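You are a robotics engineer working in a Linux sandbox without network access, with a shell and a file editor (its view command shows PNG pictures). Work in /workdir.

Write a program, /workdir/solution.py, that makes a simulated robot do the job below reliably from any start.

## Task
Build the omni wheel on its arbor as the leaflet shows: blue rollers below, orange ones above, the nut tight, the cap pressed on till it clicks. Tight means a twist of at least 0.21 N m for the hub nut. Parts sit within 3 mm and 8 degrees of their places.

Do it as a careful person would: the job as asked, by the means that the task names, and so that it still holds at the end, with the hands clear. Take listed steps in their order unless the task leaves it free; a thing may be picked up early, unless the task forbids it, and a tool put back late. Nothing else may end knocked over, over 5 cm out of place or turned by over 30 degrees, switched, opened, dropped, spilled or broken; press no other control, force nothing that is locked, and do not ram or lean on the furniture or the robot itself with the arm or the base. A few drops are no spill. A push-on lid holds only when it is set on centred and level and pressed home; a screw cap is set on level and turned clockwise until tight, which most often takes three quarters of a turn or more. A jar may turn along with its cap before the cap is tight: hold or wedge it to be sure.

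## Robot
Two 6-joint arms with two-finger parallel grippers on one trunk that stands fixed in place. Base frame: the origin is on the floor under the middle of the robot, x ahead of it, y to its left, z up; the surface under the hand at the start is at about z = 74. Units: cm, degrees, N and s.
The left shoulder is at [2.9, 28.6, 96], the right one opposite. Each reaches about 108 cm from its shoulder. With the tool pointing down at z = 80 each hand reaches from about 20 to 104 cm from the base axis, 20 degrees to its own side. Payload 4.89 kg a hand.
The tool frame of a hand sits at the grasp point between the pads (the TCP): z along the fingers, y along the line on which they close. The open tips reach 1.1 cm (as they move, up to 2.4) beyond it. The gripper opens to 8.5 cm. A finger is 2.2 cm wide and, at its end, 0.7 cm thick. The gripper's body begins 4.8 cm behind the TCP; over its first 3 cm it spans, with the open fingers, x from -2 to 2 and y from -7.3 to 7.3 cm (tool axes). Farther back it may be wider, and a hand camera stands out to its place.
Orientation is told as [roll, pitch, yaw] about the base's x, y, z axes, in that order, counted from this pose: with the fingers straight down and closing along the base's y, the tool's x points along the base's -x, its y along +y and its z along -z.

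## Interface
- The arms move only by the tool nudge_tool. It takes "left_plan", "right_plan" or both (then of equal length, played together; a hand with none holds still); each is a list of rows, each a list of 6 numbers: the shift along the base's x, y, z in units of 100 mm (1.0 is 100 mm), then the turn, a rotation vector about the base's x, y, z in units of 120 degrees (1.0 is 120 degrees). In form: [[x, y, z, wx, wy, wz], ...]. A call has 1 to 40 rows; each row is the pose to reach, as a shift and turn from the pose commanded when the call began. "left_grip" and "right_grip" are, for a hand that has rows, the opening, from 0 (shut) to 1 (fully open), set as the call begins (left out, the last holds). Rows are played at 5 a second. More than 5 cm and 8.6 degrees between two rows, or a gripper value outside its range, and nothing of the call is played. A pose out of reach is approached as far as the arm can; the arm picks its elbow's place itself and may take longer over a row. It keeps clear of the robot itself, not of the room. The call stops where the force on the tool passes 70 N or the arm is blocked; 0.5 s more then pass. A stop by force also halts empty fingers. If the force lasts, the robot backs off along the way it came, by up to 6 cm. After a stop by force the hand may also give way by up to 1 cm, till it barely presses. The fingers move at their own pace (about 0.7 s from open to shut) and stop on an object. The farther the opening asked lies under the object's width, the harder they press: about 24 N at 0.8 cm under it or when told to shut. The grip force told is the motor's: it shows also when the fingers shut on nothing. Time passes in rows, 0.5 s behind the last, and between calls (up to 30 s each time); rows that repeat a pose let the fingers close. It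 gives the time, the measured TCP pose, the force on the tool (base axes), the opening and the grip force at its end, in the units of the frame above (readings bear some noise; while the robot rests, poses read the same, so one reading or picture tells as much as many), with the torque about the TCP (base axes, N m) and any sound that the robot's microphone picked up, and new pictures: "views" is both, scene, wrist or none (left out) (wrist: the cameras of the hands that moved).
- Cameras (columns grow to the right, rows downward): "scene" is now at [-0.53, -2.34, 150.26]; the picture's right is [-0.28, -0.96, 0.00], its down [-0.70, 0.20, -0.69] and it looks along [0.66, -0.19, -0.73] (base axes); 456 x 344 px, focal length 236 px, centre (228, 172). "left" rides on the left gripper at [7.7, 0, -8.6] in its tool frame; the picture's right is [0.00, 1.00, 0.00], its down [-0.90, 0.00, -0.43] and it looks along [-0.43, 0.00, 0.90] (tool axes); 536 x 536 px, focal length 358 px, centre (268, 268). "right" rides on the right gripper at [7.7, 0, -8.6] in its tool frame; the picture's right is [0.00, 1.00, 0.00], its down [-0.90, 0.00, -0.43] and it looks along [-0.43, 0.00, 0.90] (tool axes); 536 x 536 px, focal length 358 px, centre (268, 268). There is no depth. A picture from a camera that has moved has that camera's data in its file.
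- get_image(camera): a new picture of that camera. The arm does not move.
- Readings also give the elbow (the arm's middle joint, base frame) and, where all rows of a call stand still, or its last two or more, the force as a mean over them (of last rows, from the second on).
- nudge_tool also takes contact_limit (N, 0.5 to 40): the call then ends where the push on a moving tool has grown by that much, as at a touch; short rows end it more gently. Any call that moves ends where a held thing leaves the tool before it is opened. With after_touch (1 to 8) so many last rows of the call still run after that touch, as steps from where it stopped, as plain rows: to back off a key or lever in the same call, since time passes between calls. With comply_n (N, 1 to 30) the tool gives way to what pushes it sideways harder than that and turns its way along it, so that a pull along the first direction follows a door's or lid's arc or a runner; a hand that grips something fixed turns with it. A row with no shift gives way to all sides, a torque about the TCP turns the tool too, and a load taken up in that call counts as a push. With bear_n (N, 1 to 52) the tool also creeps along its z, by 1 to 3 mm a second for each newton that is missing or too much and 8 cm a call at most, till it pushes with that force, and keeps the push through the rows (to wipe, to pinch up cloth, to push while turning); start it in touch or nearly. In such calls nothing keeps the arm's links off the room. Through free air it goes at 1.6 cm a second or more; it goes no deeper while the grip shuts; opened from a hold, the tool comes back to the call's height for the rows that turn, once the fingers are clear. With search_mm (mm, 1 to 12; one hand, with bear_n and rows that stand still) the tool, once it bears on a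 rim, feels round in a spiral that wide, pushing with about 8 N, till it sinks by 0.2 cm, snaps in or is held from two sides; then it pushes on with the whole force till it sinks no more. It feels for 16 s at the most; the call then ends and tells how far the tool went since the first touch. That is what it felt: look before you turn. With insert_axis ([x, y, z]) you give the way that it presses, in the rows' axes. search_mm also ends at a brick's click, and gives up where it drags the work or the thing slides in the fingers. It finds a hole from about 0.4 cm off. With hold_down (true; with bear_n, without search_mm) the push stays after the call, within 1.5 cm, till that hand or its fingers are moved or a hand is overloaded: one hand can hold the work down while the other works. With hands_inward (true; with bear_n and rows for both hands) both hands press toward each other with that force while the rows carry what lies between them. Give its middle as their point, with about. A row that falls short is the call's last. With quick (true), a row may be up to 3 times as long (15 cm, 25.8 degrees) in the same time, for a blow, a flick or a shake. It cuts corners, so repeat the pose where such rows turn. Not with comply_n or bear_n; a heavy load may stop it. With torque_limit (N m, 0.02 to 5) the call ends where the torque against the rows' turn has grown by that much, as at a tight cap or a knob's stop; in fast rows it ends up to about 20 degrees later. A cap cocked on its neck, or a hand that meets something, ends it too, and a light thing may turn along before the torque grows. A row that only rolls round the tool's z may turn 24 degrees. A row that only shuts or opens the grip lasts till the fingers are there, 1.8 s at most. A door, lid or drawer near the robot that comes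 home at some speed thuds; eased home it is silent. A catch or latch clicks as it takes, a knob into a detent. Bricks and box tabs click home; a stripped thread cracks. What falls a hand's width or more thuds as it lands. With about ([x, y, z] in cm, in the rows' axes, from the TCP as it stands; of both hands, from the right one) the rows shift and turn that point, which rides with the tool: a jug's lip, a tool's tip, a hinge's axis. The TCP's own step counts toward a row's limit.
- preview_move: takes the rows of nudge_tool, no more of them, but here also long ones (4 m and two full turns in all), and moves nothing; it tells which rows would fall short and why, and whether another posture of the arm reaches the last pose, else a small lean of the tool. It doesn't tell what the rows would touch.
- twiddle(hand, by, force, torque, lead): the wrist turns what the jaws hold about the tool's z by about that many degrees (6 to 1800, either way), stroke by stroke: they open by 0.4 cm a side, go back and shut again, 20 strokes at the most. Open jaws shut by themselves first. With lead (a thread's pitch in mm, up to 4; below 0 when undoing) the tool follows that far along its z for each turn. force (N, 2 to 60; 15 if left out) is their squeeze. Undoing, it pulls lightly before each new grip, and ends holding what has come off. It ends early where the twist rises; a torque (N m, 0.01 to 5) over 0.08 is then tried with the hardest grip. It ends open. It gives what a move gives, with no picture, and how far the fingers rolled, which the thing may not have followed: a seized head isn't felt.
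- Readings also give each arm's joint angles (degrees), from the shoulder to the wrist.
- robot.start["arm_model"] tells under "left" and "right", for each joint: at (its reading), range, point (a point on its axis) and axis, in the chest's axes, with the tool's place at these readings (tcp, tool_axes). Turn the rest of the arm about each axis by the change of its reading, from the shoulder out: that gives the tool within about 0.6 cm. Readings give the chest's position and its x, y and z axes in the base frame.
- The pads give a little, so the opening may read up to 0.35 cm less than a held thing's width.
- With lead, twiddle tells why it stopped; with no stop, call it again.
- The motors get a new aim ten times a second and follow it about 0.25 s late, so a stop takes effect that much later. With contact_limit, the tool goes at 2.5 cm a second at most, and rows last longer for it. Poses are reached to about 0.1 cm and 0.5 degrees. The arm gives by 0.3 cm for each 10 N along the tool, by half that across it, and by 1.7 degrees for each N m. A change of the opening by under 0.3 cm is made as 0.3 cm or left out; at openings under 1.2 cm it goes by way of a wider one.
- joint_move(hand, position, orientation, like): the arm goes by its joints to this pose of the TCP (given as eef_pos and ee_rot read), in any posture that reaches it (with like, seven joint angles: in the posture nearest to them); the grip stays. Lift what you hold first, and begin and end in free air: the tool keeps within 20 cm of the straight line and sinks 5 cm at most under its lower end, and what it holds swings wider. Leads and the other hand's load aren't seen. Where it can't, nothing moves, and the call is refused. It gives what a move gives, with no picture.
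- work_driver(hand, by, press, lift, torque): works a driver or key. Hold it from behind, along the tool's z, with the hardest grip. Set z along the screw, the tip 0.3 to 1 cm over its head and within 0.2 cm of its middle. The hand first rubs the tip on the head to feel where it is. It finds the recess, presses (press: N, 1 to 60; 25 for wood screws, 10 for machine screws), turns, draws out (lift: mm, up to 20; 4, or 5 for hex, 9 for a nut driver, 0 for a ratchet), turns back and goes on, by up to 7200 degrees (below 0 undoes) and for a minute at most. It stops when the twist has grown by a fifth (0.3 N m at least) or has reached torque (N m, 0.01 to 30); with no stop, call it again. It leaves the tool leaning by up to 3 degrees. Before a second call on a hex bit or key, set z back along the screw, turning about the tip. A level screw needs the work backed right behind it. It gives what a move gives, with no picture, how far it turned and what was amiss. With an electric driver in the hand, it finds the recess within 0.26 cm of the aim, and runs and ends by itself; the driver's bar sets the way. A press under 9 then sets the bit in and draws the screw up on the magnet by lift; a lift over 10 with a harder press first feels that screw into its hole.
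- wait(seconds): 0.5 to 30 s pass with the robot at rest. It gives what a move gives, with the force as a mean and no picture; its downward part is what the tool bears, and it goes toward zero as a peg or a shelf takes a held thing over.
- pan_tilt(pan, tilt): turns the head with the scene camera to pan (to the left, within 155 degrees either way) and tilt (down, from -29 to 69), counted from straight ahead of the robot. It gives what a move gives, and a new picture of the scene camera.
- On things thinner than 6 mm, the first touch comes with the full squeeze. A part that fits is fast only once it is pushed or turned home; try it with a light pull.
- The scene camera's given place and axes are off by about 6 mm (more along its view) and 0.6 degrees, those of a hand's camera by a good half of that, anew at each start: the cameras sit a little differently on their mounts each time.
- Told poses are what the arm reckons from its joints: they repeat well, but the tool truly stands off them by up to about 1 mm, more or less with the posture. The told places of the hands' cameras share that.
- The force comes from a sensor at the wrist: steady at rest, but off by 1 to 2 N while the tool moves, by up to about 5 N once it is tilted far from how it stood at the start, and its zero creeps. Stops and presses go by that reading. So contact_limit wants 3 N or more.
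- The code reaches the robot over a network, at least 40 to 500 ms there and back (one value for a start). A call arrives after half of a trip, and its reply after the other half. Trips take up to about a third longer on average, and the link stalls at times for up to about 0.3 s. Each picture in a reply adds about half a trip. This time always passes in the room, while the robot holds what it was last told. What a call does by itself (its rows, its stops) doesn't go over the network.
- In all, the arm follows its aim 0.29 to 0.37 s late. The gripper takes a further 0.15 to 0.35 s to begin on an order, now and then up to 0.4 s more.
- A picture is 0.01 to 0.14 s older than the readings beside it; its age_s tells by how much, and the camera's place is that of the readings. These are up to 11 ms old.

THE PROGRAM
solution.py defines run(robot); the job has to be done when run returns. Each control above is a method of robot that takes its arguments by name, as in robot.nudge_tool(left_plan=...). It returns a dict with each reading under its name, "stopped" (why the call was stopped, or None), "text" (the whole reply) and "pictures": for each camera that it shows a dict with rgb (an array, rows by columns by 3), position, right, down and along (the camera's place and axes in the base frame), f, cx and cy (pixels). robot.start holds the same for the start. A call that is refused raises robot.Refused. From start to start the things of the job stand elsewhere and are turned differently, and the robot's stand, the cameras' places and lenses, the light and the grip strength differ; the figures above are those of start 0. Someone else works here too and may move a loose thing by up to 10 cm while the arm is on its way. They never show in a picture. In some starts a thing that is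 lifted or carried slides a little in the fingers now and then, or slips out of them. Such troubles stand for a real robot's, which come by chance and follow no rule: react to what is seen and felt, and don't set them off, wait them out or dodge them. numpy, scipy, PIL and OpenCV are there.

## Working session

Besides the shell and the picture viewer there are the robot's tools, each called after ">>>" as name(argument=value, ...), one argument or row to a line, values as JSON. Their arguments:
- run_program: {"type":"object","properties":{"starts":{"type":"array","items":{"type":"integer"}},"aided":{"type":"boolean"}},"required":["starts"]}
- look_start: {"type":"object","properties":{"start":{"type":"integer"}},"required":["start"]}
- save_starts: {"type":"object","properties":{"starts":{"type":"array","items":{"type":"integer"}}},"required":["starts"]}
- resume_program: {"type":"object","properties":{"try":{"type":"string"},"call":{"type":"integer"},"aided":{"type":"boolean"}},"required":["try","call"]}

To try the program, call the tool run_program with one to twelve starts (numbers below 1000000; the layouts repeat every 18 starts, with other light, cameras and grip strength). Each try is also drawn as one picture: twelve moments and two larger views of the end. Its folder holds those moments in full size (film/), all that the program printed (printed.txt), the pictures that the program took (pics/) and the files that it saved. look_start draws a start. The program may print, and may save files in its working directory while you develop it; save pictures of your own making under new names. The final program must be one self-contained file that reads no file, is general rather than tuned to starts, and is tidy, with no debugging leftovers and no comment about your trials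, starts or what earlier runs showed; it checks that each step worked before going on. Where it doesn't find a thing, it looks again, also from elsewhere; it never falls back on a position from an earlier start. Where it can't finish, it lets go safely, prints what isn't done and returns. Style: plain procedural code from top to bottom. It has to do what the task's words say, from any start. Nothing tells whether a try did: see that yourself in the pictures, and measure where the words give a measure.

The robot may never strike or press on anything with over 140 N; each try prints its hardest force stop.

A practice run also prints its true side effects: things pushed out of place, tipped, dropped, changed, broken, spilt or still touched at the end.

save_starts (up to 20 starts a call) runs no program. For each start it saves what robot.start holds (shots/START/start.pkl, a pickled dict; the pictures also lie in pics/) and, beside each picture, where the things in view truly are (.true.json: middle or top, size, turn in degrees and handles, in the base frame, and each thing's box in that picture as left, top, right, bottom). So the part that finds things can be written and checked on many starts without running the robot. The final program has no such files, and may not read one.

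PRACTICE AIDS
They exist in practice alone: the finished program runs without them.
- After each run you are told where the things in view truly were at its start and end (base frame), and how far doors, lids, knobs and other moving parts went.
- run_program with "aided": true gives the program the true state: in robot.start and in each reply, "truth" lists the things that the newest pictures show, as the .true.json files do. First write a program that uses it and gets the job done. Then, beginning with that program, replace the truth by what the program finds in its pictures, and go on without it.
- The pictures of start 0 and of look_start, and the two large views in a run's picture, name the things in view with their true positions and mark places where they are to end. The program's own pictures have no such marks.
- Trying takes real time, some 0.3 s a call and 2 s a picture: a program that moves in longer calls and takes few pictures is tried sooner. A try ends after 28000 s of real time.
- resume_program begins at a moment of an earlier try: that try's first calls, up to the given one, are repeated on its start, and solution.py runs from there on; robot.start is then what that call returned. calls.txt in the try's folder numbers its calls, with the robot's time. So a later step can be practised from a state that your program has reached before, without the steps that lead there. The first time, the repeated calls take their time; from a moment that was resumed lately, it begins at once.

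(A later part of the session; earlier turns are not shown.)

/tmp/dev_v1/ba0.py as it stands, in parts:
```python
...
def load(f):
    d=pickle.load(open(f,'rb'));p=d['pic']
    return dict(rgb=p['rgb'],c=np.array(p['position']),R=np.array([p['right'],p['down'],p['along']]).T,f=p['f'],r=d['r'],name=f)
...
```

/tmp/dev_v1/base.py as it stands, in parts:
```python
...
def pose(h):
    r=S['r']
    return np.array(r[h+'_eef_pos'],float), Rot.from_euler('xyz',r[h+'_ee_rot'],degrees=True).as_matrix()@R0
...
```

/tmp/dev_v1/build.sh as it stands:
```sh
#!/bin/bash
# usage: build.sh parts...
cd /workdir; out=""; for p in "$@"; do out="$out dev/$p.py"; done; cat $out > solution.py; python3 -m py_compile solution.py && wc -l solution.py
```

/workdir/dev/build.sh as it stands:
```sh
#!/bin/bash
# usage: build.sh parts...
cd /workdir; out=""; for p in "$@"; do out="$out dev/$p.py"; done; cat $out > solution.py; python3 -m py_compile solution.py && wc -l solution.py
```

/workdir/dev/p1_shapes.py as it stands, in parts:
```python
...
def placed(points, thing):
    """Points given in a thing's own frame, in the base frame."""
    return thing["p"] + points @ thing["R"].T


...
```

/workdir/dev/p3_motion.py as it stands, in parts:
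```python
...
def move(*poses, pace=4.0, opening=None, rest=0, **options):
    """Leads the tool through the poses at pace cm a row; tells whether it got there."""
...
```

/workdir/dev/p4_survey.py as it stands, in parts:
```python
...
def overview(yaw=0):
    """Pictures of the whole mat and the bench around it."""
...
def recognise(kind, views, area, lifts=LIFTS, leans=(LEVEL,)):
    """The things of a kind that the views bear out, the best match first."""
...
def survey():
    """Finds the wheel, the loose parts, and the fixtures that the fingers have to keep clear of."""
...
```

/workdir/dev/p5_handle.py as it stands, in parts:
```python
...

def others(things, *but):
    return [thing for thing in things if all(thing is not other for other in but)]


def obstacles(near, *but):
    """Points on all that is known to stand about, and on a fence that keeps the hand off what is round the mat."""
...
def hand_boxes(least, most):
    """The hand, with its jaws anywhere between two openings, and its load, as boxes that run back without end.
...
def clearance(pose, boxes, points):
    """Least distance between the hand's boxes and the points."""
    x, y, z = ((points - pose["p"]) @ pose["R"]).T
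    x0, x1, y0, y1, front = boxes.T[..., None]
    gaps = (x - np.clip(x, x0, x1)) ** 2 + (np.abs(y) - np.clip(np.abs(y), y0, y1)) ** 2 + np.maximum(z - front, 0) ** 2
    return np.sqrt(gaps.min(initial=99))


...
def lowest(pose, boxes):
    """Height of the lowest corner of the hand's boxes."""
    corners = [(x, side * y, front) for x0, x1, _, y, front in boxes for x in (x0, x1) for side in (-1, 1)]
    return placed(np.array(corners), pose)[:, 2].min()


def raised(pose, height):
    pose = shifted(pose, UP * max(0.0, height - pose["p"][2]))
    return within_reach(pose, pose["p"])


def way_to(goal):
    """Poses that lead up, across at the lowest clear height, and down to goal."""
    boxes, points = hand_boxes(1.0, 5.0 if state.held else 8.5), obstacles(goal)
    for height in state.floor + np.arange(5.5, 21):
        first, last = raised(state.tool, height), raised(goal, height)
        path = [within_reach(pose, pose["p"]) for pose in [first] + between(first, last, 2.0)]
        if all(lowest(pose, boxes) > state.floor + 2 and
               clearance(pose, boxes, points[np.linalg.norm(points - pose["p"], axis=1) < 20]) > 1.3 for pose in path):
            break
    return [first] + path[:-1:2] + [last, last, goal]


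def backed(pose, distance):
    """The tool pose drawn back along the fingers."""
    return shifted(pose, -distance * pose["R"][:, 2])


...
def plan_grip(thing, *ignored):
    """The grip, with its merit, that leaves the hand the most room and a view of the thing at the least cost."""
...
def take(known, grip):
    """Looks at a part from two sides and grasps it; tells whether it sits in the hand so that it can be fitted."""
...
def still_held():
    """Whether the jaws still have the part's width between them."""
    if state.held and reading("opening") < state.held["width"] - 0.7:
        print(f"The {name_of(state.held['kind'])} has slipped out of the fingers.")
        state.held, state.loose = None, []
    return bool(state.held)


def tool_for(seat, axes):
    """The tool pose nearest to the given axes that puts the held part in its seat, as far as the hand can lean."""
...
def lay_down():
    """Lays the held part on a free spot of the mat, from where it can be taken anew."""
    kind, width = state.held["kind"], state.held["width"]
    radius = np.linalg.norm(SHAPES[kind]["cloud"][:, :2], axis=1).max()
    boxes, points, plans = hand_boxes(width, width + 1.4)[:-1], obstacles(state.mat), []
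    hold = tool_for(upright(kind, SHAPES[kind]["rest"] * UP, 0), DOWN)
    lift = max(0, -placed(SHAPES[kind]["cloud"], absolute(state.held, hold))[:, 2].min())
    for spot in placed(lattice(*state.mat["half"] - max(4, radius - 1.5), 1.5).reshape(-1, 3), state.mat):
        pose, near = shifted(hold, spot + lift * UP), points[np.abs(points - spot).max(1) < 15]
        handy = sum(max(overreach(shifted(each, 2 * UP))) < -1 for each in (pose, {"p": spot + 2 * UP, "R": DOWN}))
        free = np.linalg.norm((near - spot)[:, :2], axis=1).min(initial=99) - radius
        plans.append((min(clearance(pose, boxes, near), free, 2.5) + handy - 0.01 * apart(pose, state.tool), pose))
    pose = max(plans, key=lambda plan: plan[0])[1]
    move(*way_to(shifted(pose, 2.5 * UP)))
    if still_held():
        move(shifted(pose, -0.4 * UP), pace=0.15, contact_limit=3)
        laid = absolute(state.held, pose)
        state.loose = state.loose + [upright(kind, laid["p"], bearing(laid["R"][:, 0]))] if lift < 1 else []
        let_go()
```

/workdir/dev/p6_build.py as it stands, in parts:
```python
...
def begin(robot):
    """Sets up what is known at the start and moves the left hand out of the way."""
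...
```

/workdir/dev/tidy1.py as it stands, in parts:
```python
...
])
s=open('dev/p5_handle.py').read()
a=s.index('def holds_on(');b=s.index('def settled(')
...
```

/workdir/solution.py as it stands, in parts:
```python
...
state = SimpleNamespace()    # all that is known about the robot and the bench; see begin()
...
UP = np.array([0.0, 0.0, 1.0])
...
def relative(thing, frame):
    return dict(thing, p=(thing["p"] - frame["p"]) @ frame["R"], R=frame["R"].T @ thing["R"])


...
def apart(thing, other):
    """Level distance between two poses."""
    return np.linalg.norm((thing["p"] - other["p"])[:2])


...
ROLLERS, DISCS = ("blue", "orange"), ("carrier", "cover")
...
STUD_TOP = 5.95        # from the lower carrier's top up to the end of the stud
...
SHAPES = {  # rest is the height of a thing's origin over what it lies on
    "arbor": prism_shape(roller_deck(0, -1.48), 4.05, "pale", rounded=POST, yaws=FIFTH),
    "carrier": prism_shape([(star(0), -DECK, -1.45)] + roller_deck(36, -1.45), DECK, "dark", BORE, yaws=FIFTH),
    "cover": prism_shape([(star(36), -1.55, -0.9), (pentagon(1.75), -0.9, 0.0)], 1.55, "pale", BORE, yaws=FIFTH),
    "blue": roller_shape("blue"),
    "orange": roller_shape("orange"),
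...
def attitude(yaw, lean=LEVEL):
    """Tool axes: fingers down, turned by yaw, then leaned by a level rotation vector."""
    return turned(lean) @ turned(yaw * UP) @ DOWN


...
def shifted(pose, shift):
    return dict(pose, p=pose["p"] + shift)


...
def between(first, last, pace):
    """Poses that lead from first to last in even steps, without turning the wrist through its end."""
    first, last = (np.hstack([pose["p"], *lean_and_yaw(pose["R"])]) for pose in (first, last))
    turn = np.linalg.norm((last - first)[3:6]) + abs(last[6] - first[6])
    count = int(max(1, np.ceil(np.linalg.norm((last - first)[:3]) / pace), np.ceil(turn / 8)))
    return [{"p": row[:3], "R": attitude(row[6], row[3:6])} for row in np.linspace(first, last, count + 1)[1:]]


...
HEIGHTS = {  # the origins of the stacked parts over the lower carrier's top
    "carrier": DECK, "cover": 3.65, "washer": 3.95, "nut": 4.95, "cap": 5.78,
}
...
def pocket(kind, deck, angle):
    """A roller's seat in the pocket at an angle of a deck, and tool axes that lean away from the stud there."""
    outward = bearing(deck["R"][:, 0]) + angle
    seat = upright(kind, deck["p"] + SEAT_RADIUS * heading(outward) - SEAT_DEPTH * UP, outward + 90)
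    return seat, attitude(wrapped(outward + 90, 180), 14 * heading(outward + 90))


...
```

View /workdir/view/b.png

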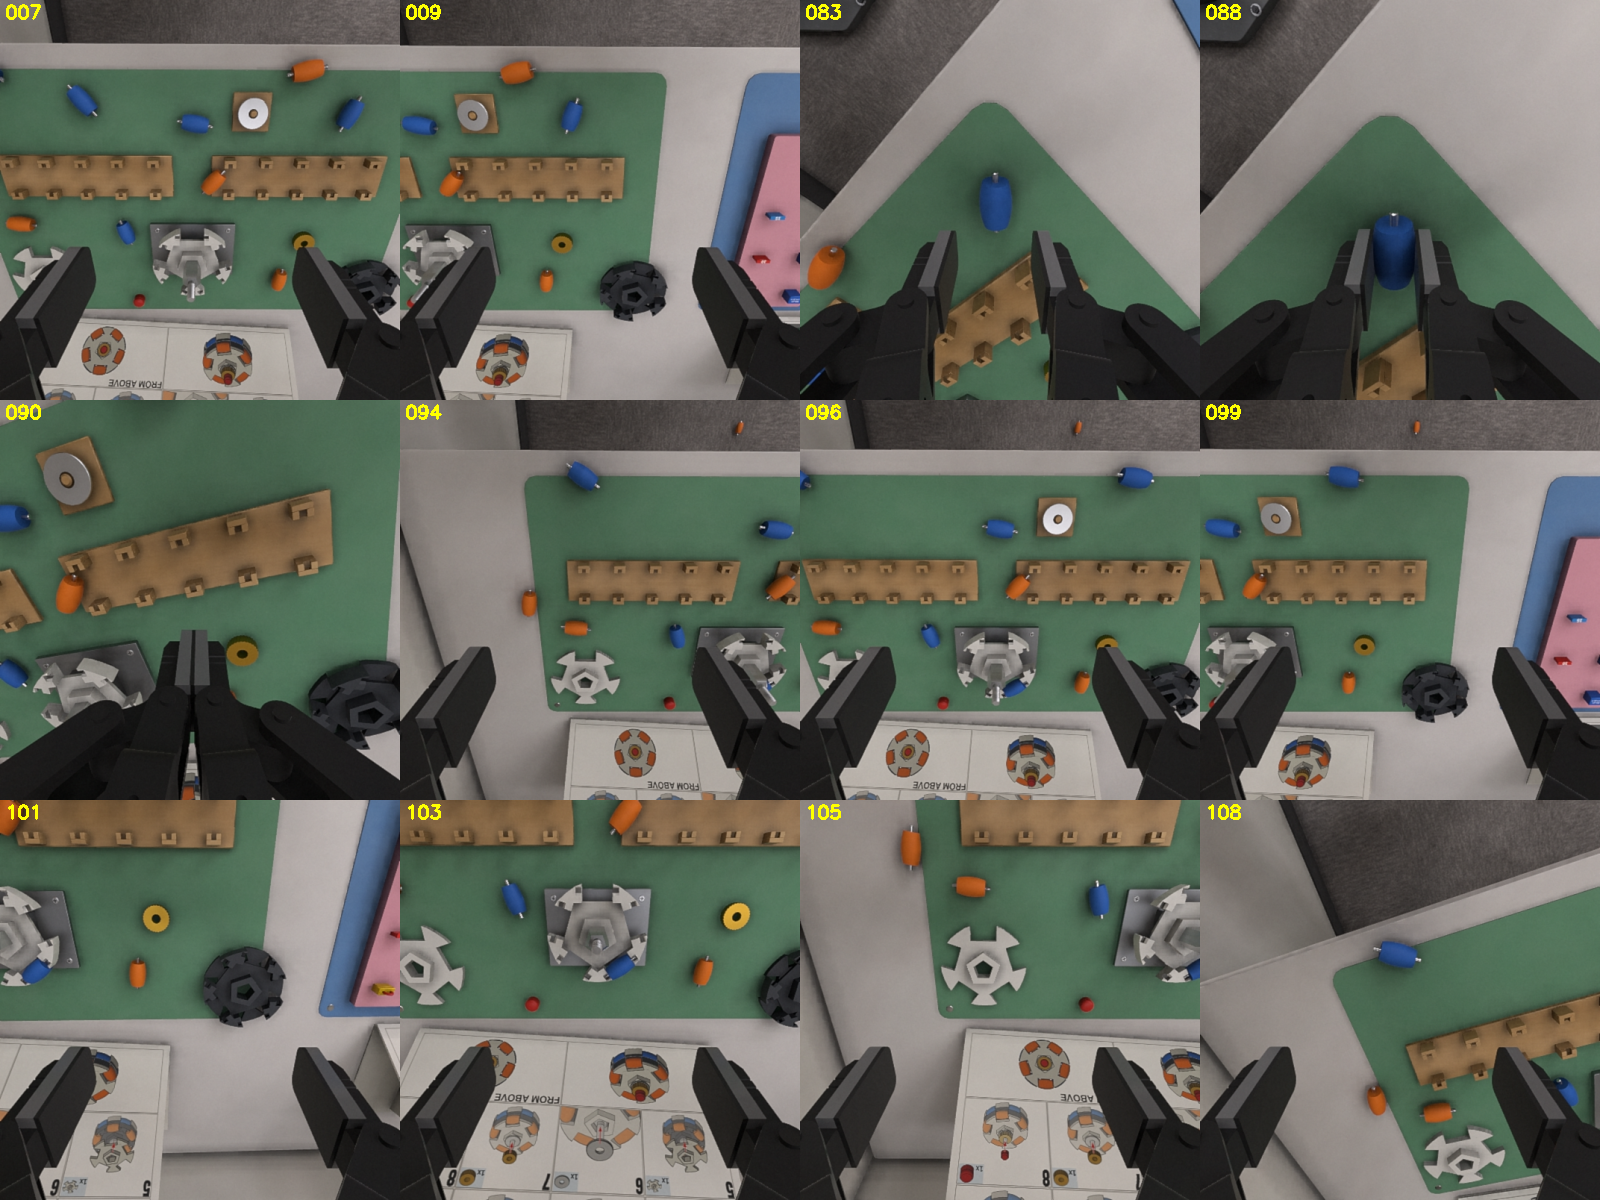

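```bash
cd /workdir; cat > dev/drops.py <<'EOF'
import glob,re,pickle,numpy as np,sys
MP=np.array([7.7,0,-8.65]);MA=np.array([[0.0,-0.9031,-0.4295],[1.0,0,0],[0,-0.4295,0.9031]])
def vec(s): return np.array([float(x) for x in s.split()])
for d in sorted(sum([glob.glob('runs/%s_start*'%r) for r in ('015','019','022','025','027')],[])):
    try: t=open(d+'/log.txt').read().split('\n')
    except: continue
    Q={}
    f=open(d+'/Q.pkl','rb')
    while True:
        try: n,p,o=pickle.load(f)
        except: break
        ax=np.array([p['right'],p['down'],p['along']]).T@MA.T;Q[n]=np.array(p['position'])-ax@MP
    last=None;ev=None;known=[];laid=[]
    for l in t:
        m=re.match(r' *(\d+) #(\d+) +(.*)',l)
        if not m: continue
        n,x=int(m[2]),m[3]
        if x.startswith('take'): last=(x.split()[1],vec(re.search(r'\[([^\]]*)\]',x)[1]))
        if 'left the tool' in x: ev=(n,last,Q.get(n+1))
        if x.startswith('stock'):
            now=[(k,vec(v)) for k,v in re.findall(r'(\w\w)\[([^\]]*)\]',x)]
            if ev:
                new=[(k,v.tolist()) for k,v in now if k==ev[1][0][:2] and (np.linalg.norm(v-ev[1][1])<1 or not any(np.linalg.norm(v-w)<1 for _,w in known))]
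                print(d[5:],ev[0],ev[1][0],'from',ev[1][1].round(0),'hand',None if ev[2] is None else ev[2].round(0),'->',new);ev=None
            known=now
EOF
python3 dev/drops.py
```

```text
015_start28 261 cover from [ 79. -38.  76.] hand [ 82. -27.  90.] -> [('co', [79.9, -34.2, 75.6])]
015_start28 330 washer from [77.  0. 74.] hand [ 84. -13.  87.] -> [('wa', [80.9, -5.9, 74.3])]
015_start29 127 carrier from [84.  8. 76.] hand [ 84. -15.  92.] -> []
015_start30 117 blue from [ 70. -25.  76.] hand [ 69. -26.  79.] -> [('bl', [68.8, -25.5, 75.8])]
019_start28 269 orange from [79. -2. 75.] hand [79. -3. 88.] -> [('or', [78.4, -2.4, 75.3])]
019_start28 314 cover from [ 79. -38.  76.] hand None -> []
019_start29 346 washer from [61. -7. 76.] hand [ 79. -13.  89.] -> [('wa', [74.7, -12.1, 74.8])]
019_start39 219 orange from [ 73. -40.  75.] hand None -> [('or', [72.6, -40.4, 75.5])]
022_start48 117 blue from [ 70. -25.  76.] hand [ 69. -26.  79.] -> [('bl', [69.2, -25.2, 75.8])]
022_start49 138 blue from [ 66. -14.  75.] hand None -> [('bl', [82.9, 3.3, 75.2])]
022_start54 107 blue from [ 63. -13.  75.] hand [ 67. -14.  89.] -> [('bl', [68.9, -10.3, 76.4])]
022_start55 288 nut from [85. -9. 75.] hand [ 85. -11.  83.] -> [('nu', [85.1, -9.3, 75.2])]
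022_start55 311 nut from [85. -9. 75.] hand [ 85. -12.  83.] -> [('nu', [85.1, -10.2, 75.2])]
022_start56 263 cover from [ 85. -37.  76.] hand [ 84. -16.  89.] -> [('co', [84.5, -20.8, 79.6])]
025_start67 259 cover from [ 84. -28.  76.] hand [ 85. -13.  88.] -> [('co', [89.1, -11.5, 78.9])]
027_start69 202 orange from [ 66. -54.  75.] hand None -> [('or', [61.3, -56.6, 75.0])]
027_start69 236 orange from [ 51. -48.  75.] hand [ 59. -41.  88.] -> [('or', [52.8, -45.1, 75.3])]
```

```bash
cd /workdir; python3 - <<'EOF'
def sub(path,a,b):
    t=open(path).read(); assert t.count(a)==1,(path,a,t.count(a)); open(path,'w').write(t.replace(a,b))
import glob
f=[p for p in glob.glob('dev/p[1-6]*.py') if 'def way_to' in open(p).read()];print(f)
t=open(f[0]).read();a=t.index('def way_to');b=t.index('def backed')
open('dev/old_way.py','w').write('\n\n'+t[a:b].replace('def way_to','def old_way_to'))
sub(f[0],t[a:b],'''def clear_height(pose, boxes, points):
    """The least height, from the pose's own up, at which the hand passes over the points."""
    points = points[np.linalg.norm((points - pose["p"])[:, :2], axis=1) < 20]
    for height in state.floor + np.arange(5.5, 21):
        over = raised(pose, height)
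        if lowest(over, boxes) > state.floor + HEADROOM and clearance(over, boxes, points) > 1.3:
            break
    return over["p"][2]


def way_to(goal):
    """Poses that lead up, over all that stands about, and down to goal; a load is carried low and slowly."""
    boxes, points = hand_boxes(1.0, 5.0 if state.held else 8.5), obstacles(goal)
    line = [state.tool] + between(state.tool, goal, 2.0)
    if state.held:
        line[1:-1] = [dict(pose, p=pose["p"] * [1, 1, 0]) for pose in line[1:-1]]
    needs, steps = np.array([clear_height(pose, boxes, points) for pose in line]), np.arange(len(line))
    stride = 1 if state.held else 2
    heights = (needs - 3 * np.maximum(np.abs(steps[:, None] - steps) - stride, 0)).max(1)
    path = [raised(pose, height) for pose, height in zip(line, heights)]
    return [path[0], *path[:-1:stride], path[-1], path[-1], goal]


''')
sub(f[0],'''def others(things, *but):''','''HEADROOM = 2.9         # how high over the mat the hand travels at least: clear of a loose part, wherever it lies


def others(things, *but):''')
sub('dev/p5_handle.py','''        plans.append((min(clearance(pose, boxes, near), free, 2.5) + handy - 0.01 * apart(pose, state.tool), pose))
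''','''        forward = max(0, (state.mat["p"] - spot) @ state.mat["R"][:, 0])    # toward the edge of the bench
        room = min(clearance(pose, boxes, near), free, 2.5)
        plans.append((room + handy - 0.03 * forward - 0.01 * apart(pose, state.tool), pose))
''')
EOF
grep -n -B3 -A3 HEADROOM dev/p*.py | head -30
dev/build.sh p1_shapes p2_vision p3_motion p4_survey p5_handle p6_build xc old_way
cat > dev/o2.py <<'EOF'
import sys,time,pickle,glob;sys.path.insert(0,'/workdir')
from solution import *
import solution as S
for run in sys.argv[1:]:
    f=sorted(glob.glob('runs/%s/state_*.pkl'%run),key=lambda f:int(f.split('_')[-1][:-4]))
    vars(state).update(pickle.load(open(f[0],'rb')))
    for k,t in enumerate(list(state.loose)):
        if k%3 and t['kind'] in ROLLERS: continue
        g=plan_grip(t);state.tool={'p':g['p'],'R':g['R']};state.held=dict(relative(t,g),width=g['width']);keep=state.loose;state.loose=others(keep,t)
        if t['kind'] in ROLLERS: goal=shifted(tool_for(*pocket(t['kind'],state.wheel,72*k)),3*UP)
        else:
            kind=t['kind'];seat=dict(shifted(state.wheel,HEIGHTS[kind]*UP),kind=kind);p=tool_for(seat,attitude(0));goal=shifted(p,UP*(STUD_TOP+SHAPES[kind]['rest']+1-HEIGHTS[kind])-4*p['R'][:,0]*[1,1,0])
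        for fn in (S.old_way_to,way_to):
            t0=time.time();w=fn(goal);print('%-8s %.2fs'%(t['kind'],time.time()-t0),' '.join('%.0f'%(lowest(p,hand_boxes(1,5))-state.floor) for p in w))
        state.loose=keep;state.held=None
EOF
python3 dev/o2.py 027_start70 027_start74
```

```text
['dev/p5_handle.py']
dev/p5_handle.py-2-
dev/p5_handle.py-3-# ---------------------------------------------------------------- keeping clear
dev/p5_handle.py-4-
dev/p5_handle.py:5:HEADROOM = 2.9         # how high over the mat the hand travels at least: clear of a loose part, wherever it lies
dev/p5_handle.py-6-
dev/p5_handle.py-7-
dev/p5_handle.py-8-def others(things, *but):
--
dev/p5_handle.py-64-    points = points[np.linalg.norm((points - pose["p"])[:, :2], axis=1) < 20]
dev/p5_handle.py-65-    for height in state.floor + np.arange(5.5, 21):
dev/p5_handle.py-66-        over = raised(pose, height)
dev/p5_handle.py:67:        if lowest(over, boxes) > state.floor + HEADROOM and clearance(over, boxes, points) > 1.3:
dev/p5_handle.py-68-            break
dev/p5_handle.py-69-    return over["p"][2]
dev/p5_handle.py-70-
1336 solution.py
blue     0.07s 12 12 12 12 12 12 12 12 12 5
blue     0.04s 3 3 4 6 6 6 8 11 12 12 12 11 11 10 10 5
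blue     0.08s 12 12 12 12 12 12 12 12 12 12 5
blue     0.05s 4 4 4 4 5 6 8 11 12 12 12 12 12 12 9 9 5
carrier  0.04s 12 12 12 12 12 12 12 11
carrier  0.02s 4 4 6 6 9 12 12 12 12 12 12 12 11
orange   0.04s 8 8 8 8 7 7 7 8 8 5
orange   0.03s 4 4 4 4 6 6 5 7 7 7 7 7 6 6 5
orange   0.10s 11 11 11 12 11 11 11 11 11 11 11 5
orange   0.05s 3 3 3 3 4 4 4 3 3 5 8 10 11 11 11 11 11 10 10 5
cover    0.06s 11 11 11 11 11 11 11 11 11
cover    0.03s 3 3 3 5 6 6 8 11 11 11 11 11 11 11 11
washer   0.10s 12 12 12 12 12 12 12 12 12 12 11
washer   0.05s 3 3 3 4 4 4 4 5 6 8 11 12 12 12 12 11 11 11
nut      0.11s 12 12 12 12 12 12 12 12 12 12 12 11
nut      0.05s 3 3 3 3 4 4 4 4 4 5 6 8 11 12 12 12 12 12 12 11
cap      0.12s 12 12 12 12 12 12 12 12 12 12 12 11
cap      0.04s 4 4 4 4 4 4 4 4 4 4 6 8 11 12 12 12 12 11 11 11
blue     0.10s 11 11 10 10 10 10 10 10 10 10 5
blue     0.02s 4 4 4 3 3 3 3 3 3 3 3 5 5 7 10 10 10 10 5
blue     0.10s 11 11 11 10 10 10 10 10 10 10 10 5
blue     0.03s 4 4 4 4 3 3 3 3 3 5 5 5 5 7 10 10 10 10 5
carrier  0.10s 11 11 11 11 11 11 11 11 12 12 12 8
carrier  0.04s 3 3 4 4 4 4 4 4 4 6 6 8 11 12 12 12 12 12 12 8
orange   0.04s 6 6 6 6 5 5 5 5 5 5 5 5 5
orange   0.03s 4 4 4 4 4 4 4 4 5 5 5 5 5 5 5 5 5 5 5 5 5 5
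orange   0.11s 11 11 11 11 11 11 11 11 11 11 11 11 5
orange   0.04s 3 3 3 3 3 3 3 3 4 4 4 6 6 8 11 11 11 11 11 10 10 5
cover    0.08s 11 11 11 11 11 11 11 11 11 11
cover    0.03s 3 3 3 3 3 3 3 6 8 11 11 11 11 11 11 11 11
washer   0.10s 12 12 12 12 12 12 12 12 12 12 11
washer   0.03s 3 3 3 4 4 4 4 5 6 8 11 12 12 12 12 11 11 11
nut      0.01s 3 3 4 6 8 9 11 11 11
nut      0.02s 4 4 4 4 5 6 6 8 8 8 8 11 11 11 11
cap      0.01s 3 3 5 7 10 11 11 11
cap      0.01s 4 4 4 4 6 6 6 8 11 11 11 11
```

```bash
cd /workdir; python3 - <<'EOF'
def sub(path,a,b):
    t=open(path).read(); assert t.count(a)==1,(path,a,t.count(a)); open(path,'w').write(t.replace(a,b))
sub('dev/p5_handle.py','hand_boxes(1.0, 5.0 if state.held else 8.5)','hand_boxes(1.0, state.held["width"] if state.held else 8.5)')
EOF
dev/build.sh p1_shapes p2_vision p3_motion p4_survey p5_handle p6_build xc old_way; python3 dev/o2.py 027_start70 027_start74 | grep -e blue -e orange | awk 'NR%2==0'
cat > dev/x12.py <<'EOF'

def run(robot):
    begin(robot);survey()
    rng=np.random.default_rng(int(abs(robot.start['right_eef_pos'][0])*1000))
    fixed=[t for t in state.loose if t['kind'] not in ROLLERS]
    def restock():
        views=overview(0);bench=dict(shifted(state.mat,-state.mat['R'][:,0]),half=state.mat['half']+[3.5,14]);out=[]
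        for kind in ROLLERS:
            f=[t for t in recognise(kind,views,bench) if apart(t,state.wheel)>5][:5]
            if len(f)<5: f+=recognise(kind,views,dict(state.wheel,half=(6,6)),np.arange(2.5,10,.7))[:5-len(f)]
            out+=f
        state.loose=out+fixed
    for k in range(24):
        rollers=[t for t in state.loose if t['kind'] in ROLLERS]
        if not rollers: restock();continue
        far=[t for t in rollers if apart(t,state.wheel)>9] or rollers
        w=np.array([apart(t,state.wheel) for t in far])**2
        t=far[rng.choice(len(far),p=w/w.sum())];rest=others(rollers,t);g=plan_grip(t)
        if 'p' not in g: continue
        take(t,g)
        if not state.held: restock();continue
        deck=shifted(state.wheel,0*UP);goal=shifted(tool_for(*pocket(t['kind'],deck,72*rng.integers(5))),3*UP)
        old=k%2;path=[state.tool]
        for p in (old_way_to if old else way_to)(goal): path+=between(path[-1],p,4.0)
        path=path[1:];j=rng.integers(1,len(path))
        move(*path[:j]);at=placed(state.held['p'],state.tool)
        if not still_held(): restock();continue
        move(*path[j:j+3],opening=4.5,rest=6);state.held=None
        restock()
        now=[u for u in state.loose if u['kind'] in ROLLERS]
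        new=[u for u in now if not any(apart(u,r)<.7 for r in rest)]
        m=lambda p:((p-state.mat['p'])@state.mat['R']).round(1).tolist()
        L('DROPTEST','old' if old else 'new','at',m(at),'lost',len(rollers)-len(now),'new',[m(u['p']) for u in new])
        # send it back to the front or middle if it lies on the wheel
    print('done')
EOF
dev/build.sh p1_shapes p2_vision p3_motion p4_survey p5_handle p6_build xc xl old_way x12
```

```text
1336 solution.py
blue     0.03s 3 3 4 6 6 6 8 11 12 12 12 11 11 9 9 5
blue     0.04s 4 4 4 4 5 6 8 8 11 12 12 12 12 12 9 9 5
orange   0.03s 4 4 4 4 6 6 5 7 7 7 7 7 6 6 5
orange   0.04s 3 3 3 3 4 4 4 3 3 4 5 8 10 11 11 11 11 10 10 5
blue     0.02s 4 4 4 3 3 3 3 3 3 3 3 5 5 6 6 6 6 6 5
blue     0.02s 4 4 4 4 3 3 3 3 3 5 5 5 5 5 6 6 6 6 5
orange   0.03s 4 4 4 4 4 4 4 4 5 5 5 5 5 5 5 5 5 5 5 5 5 5
orange   0.04s 3 3 3 3 3 3 3 3 3 3 3 6 6 8 11 11 11 11 11 10 10 5
1429 solution.py
```

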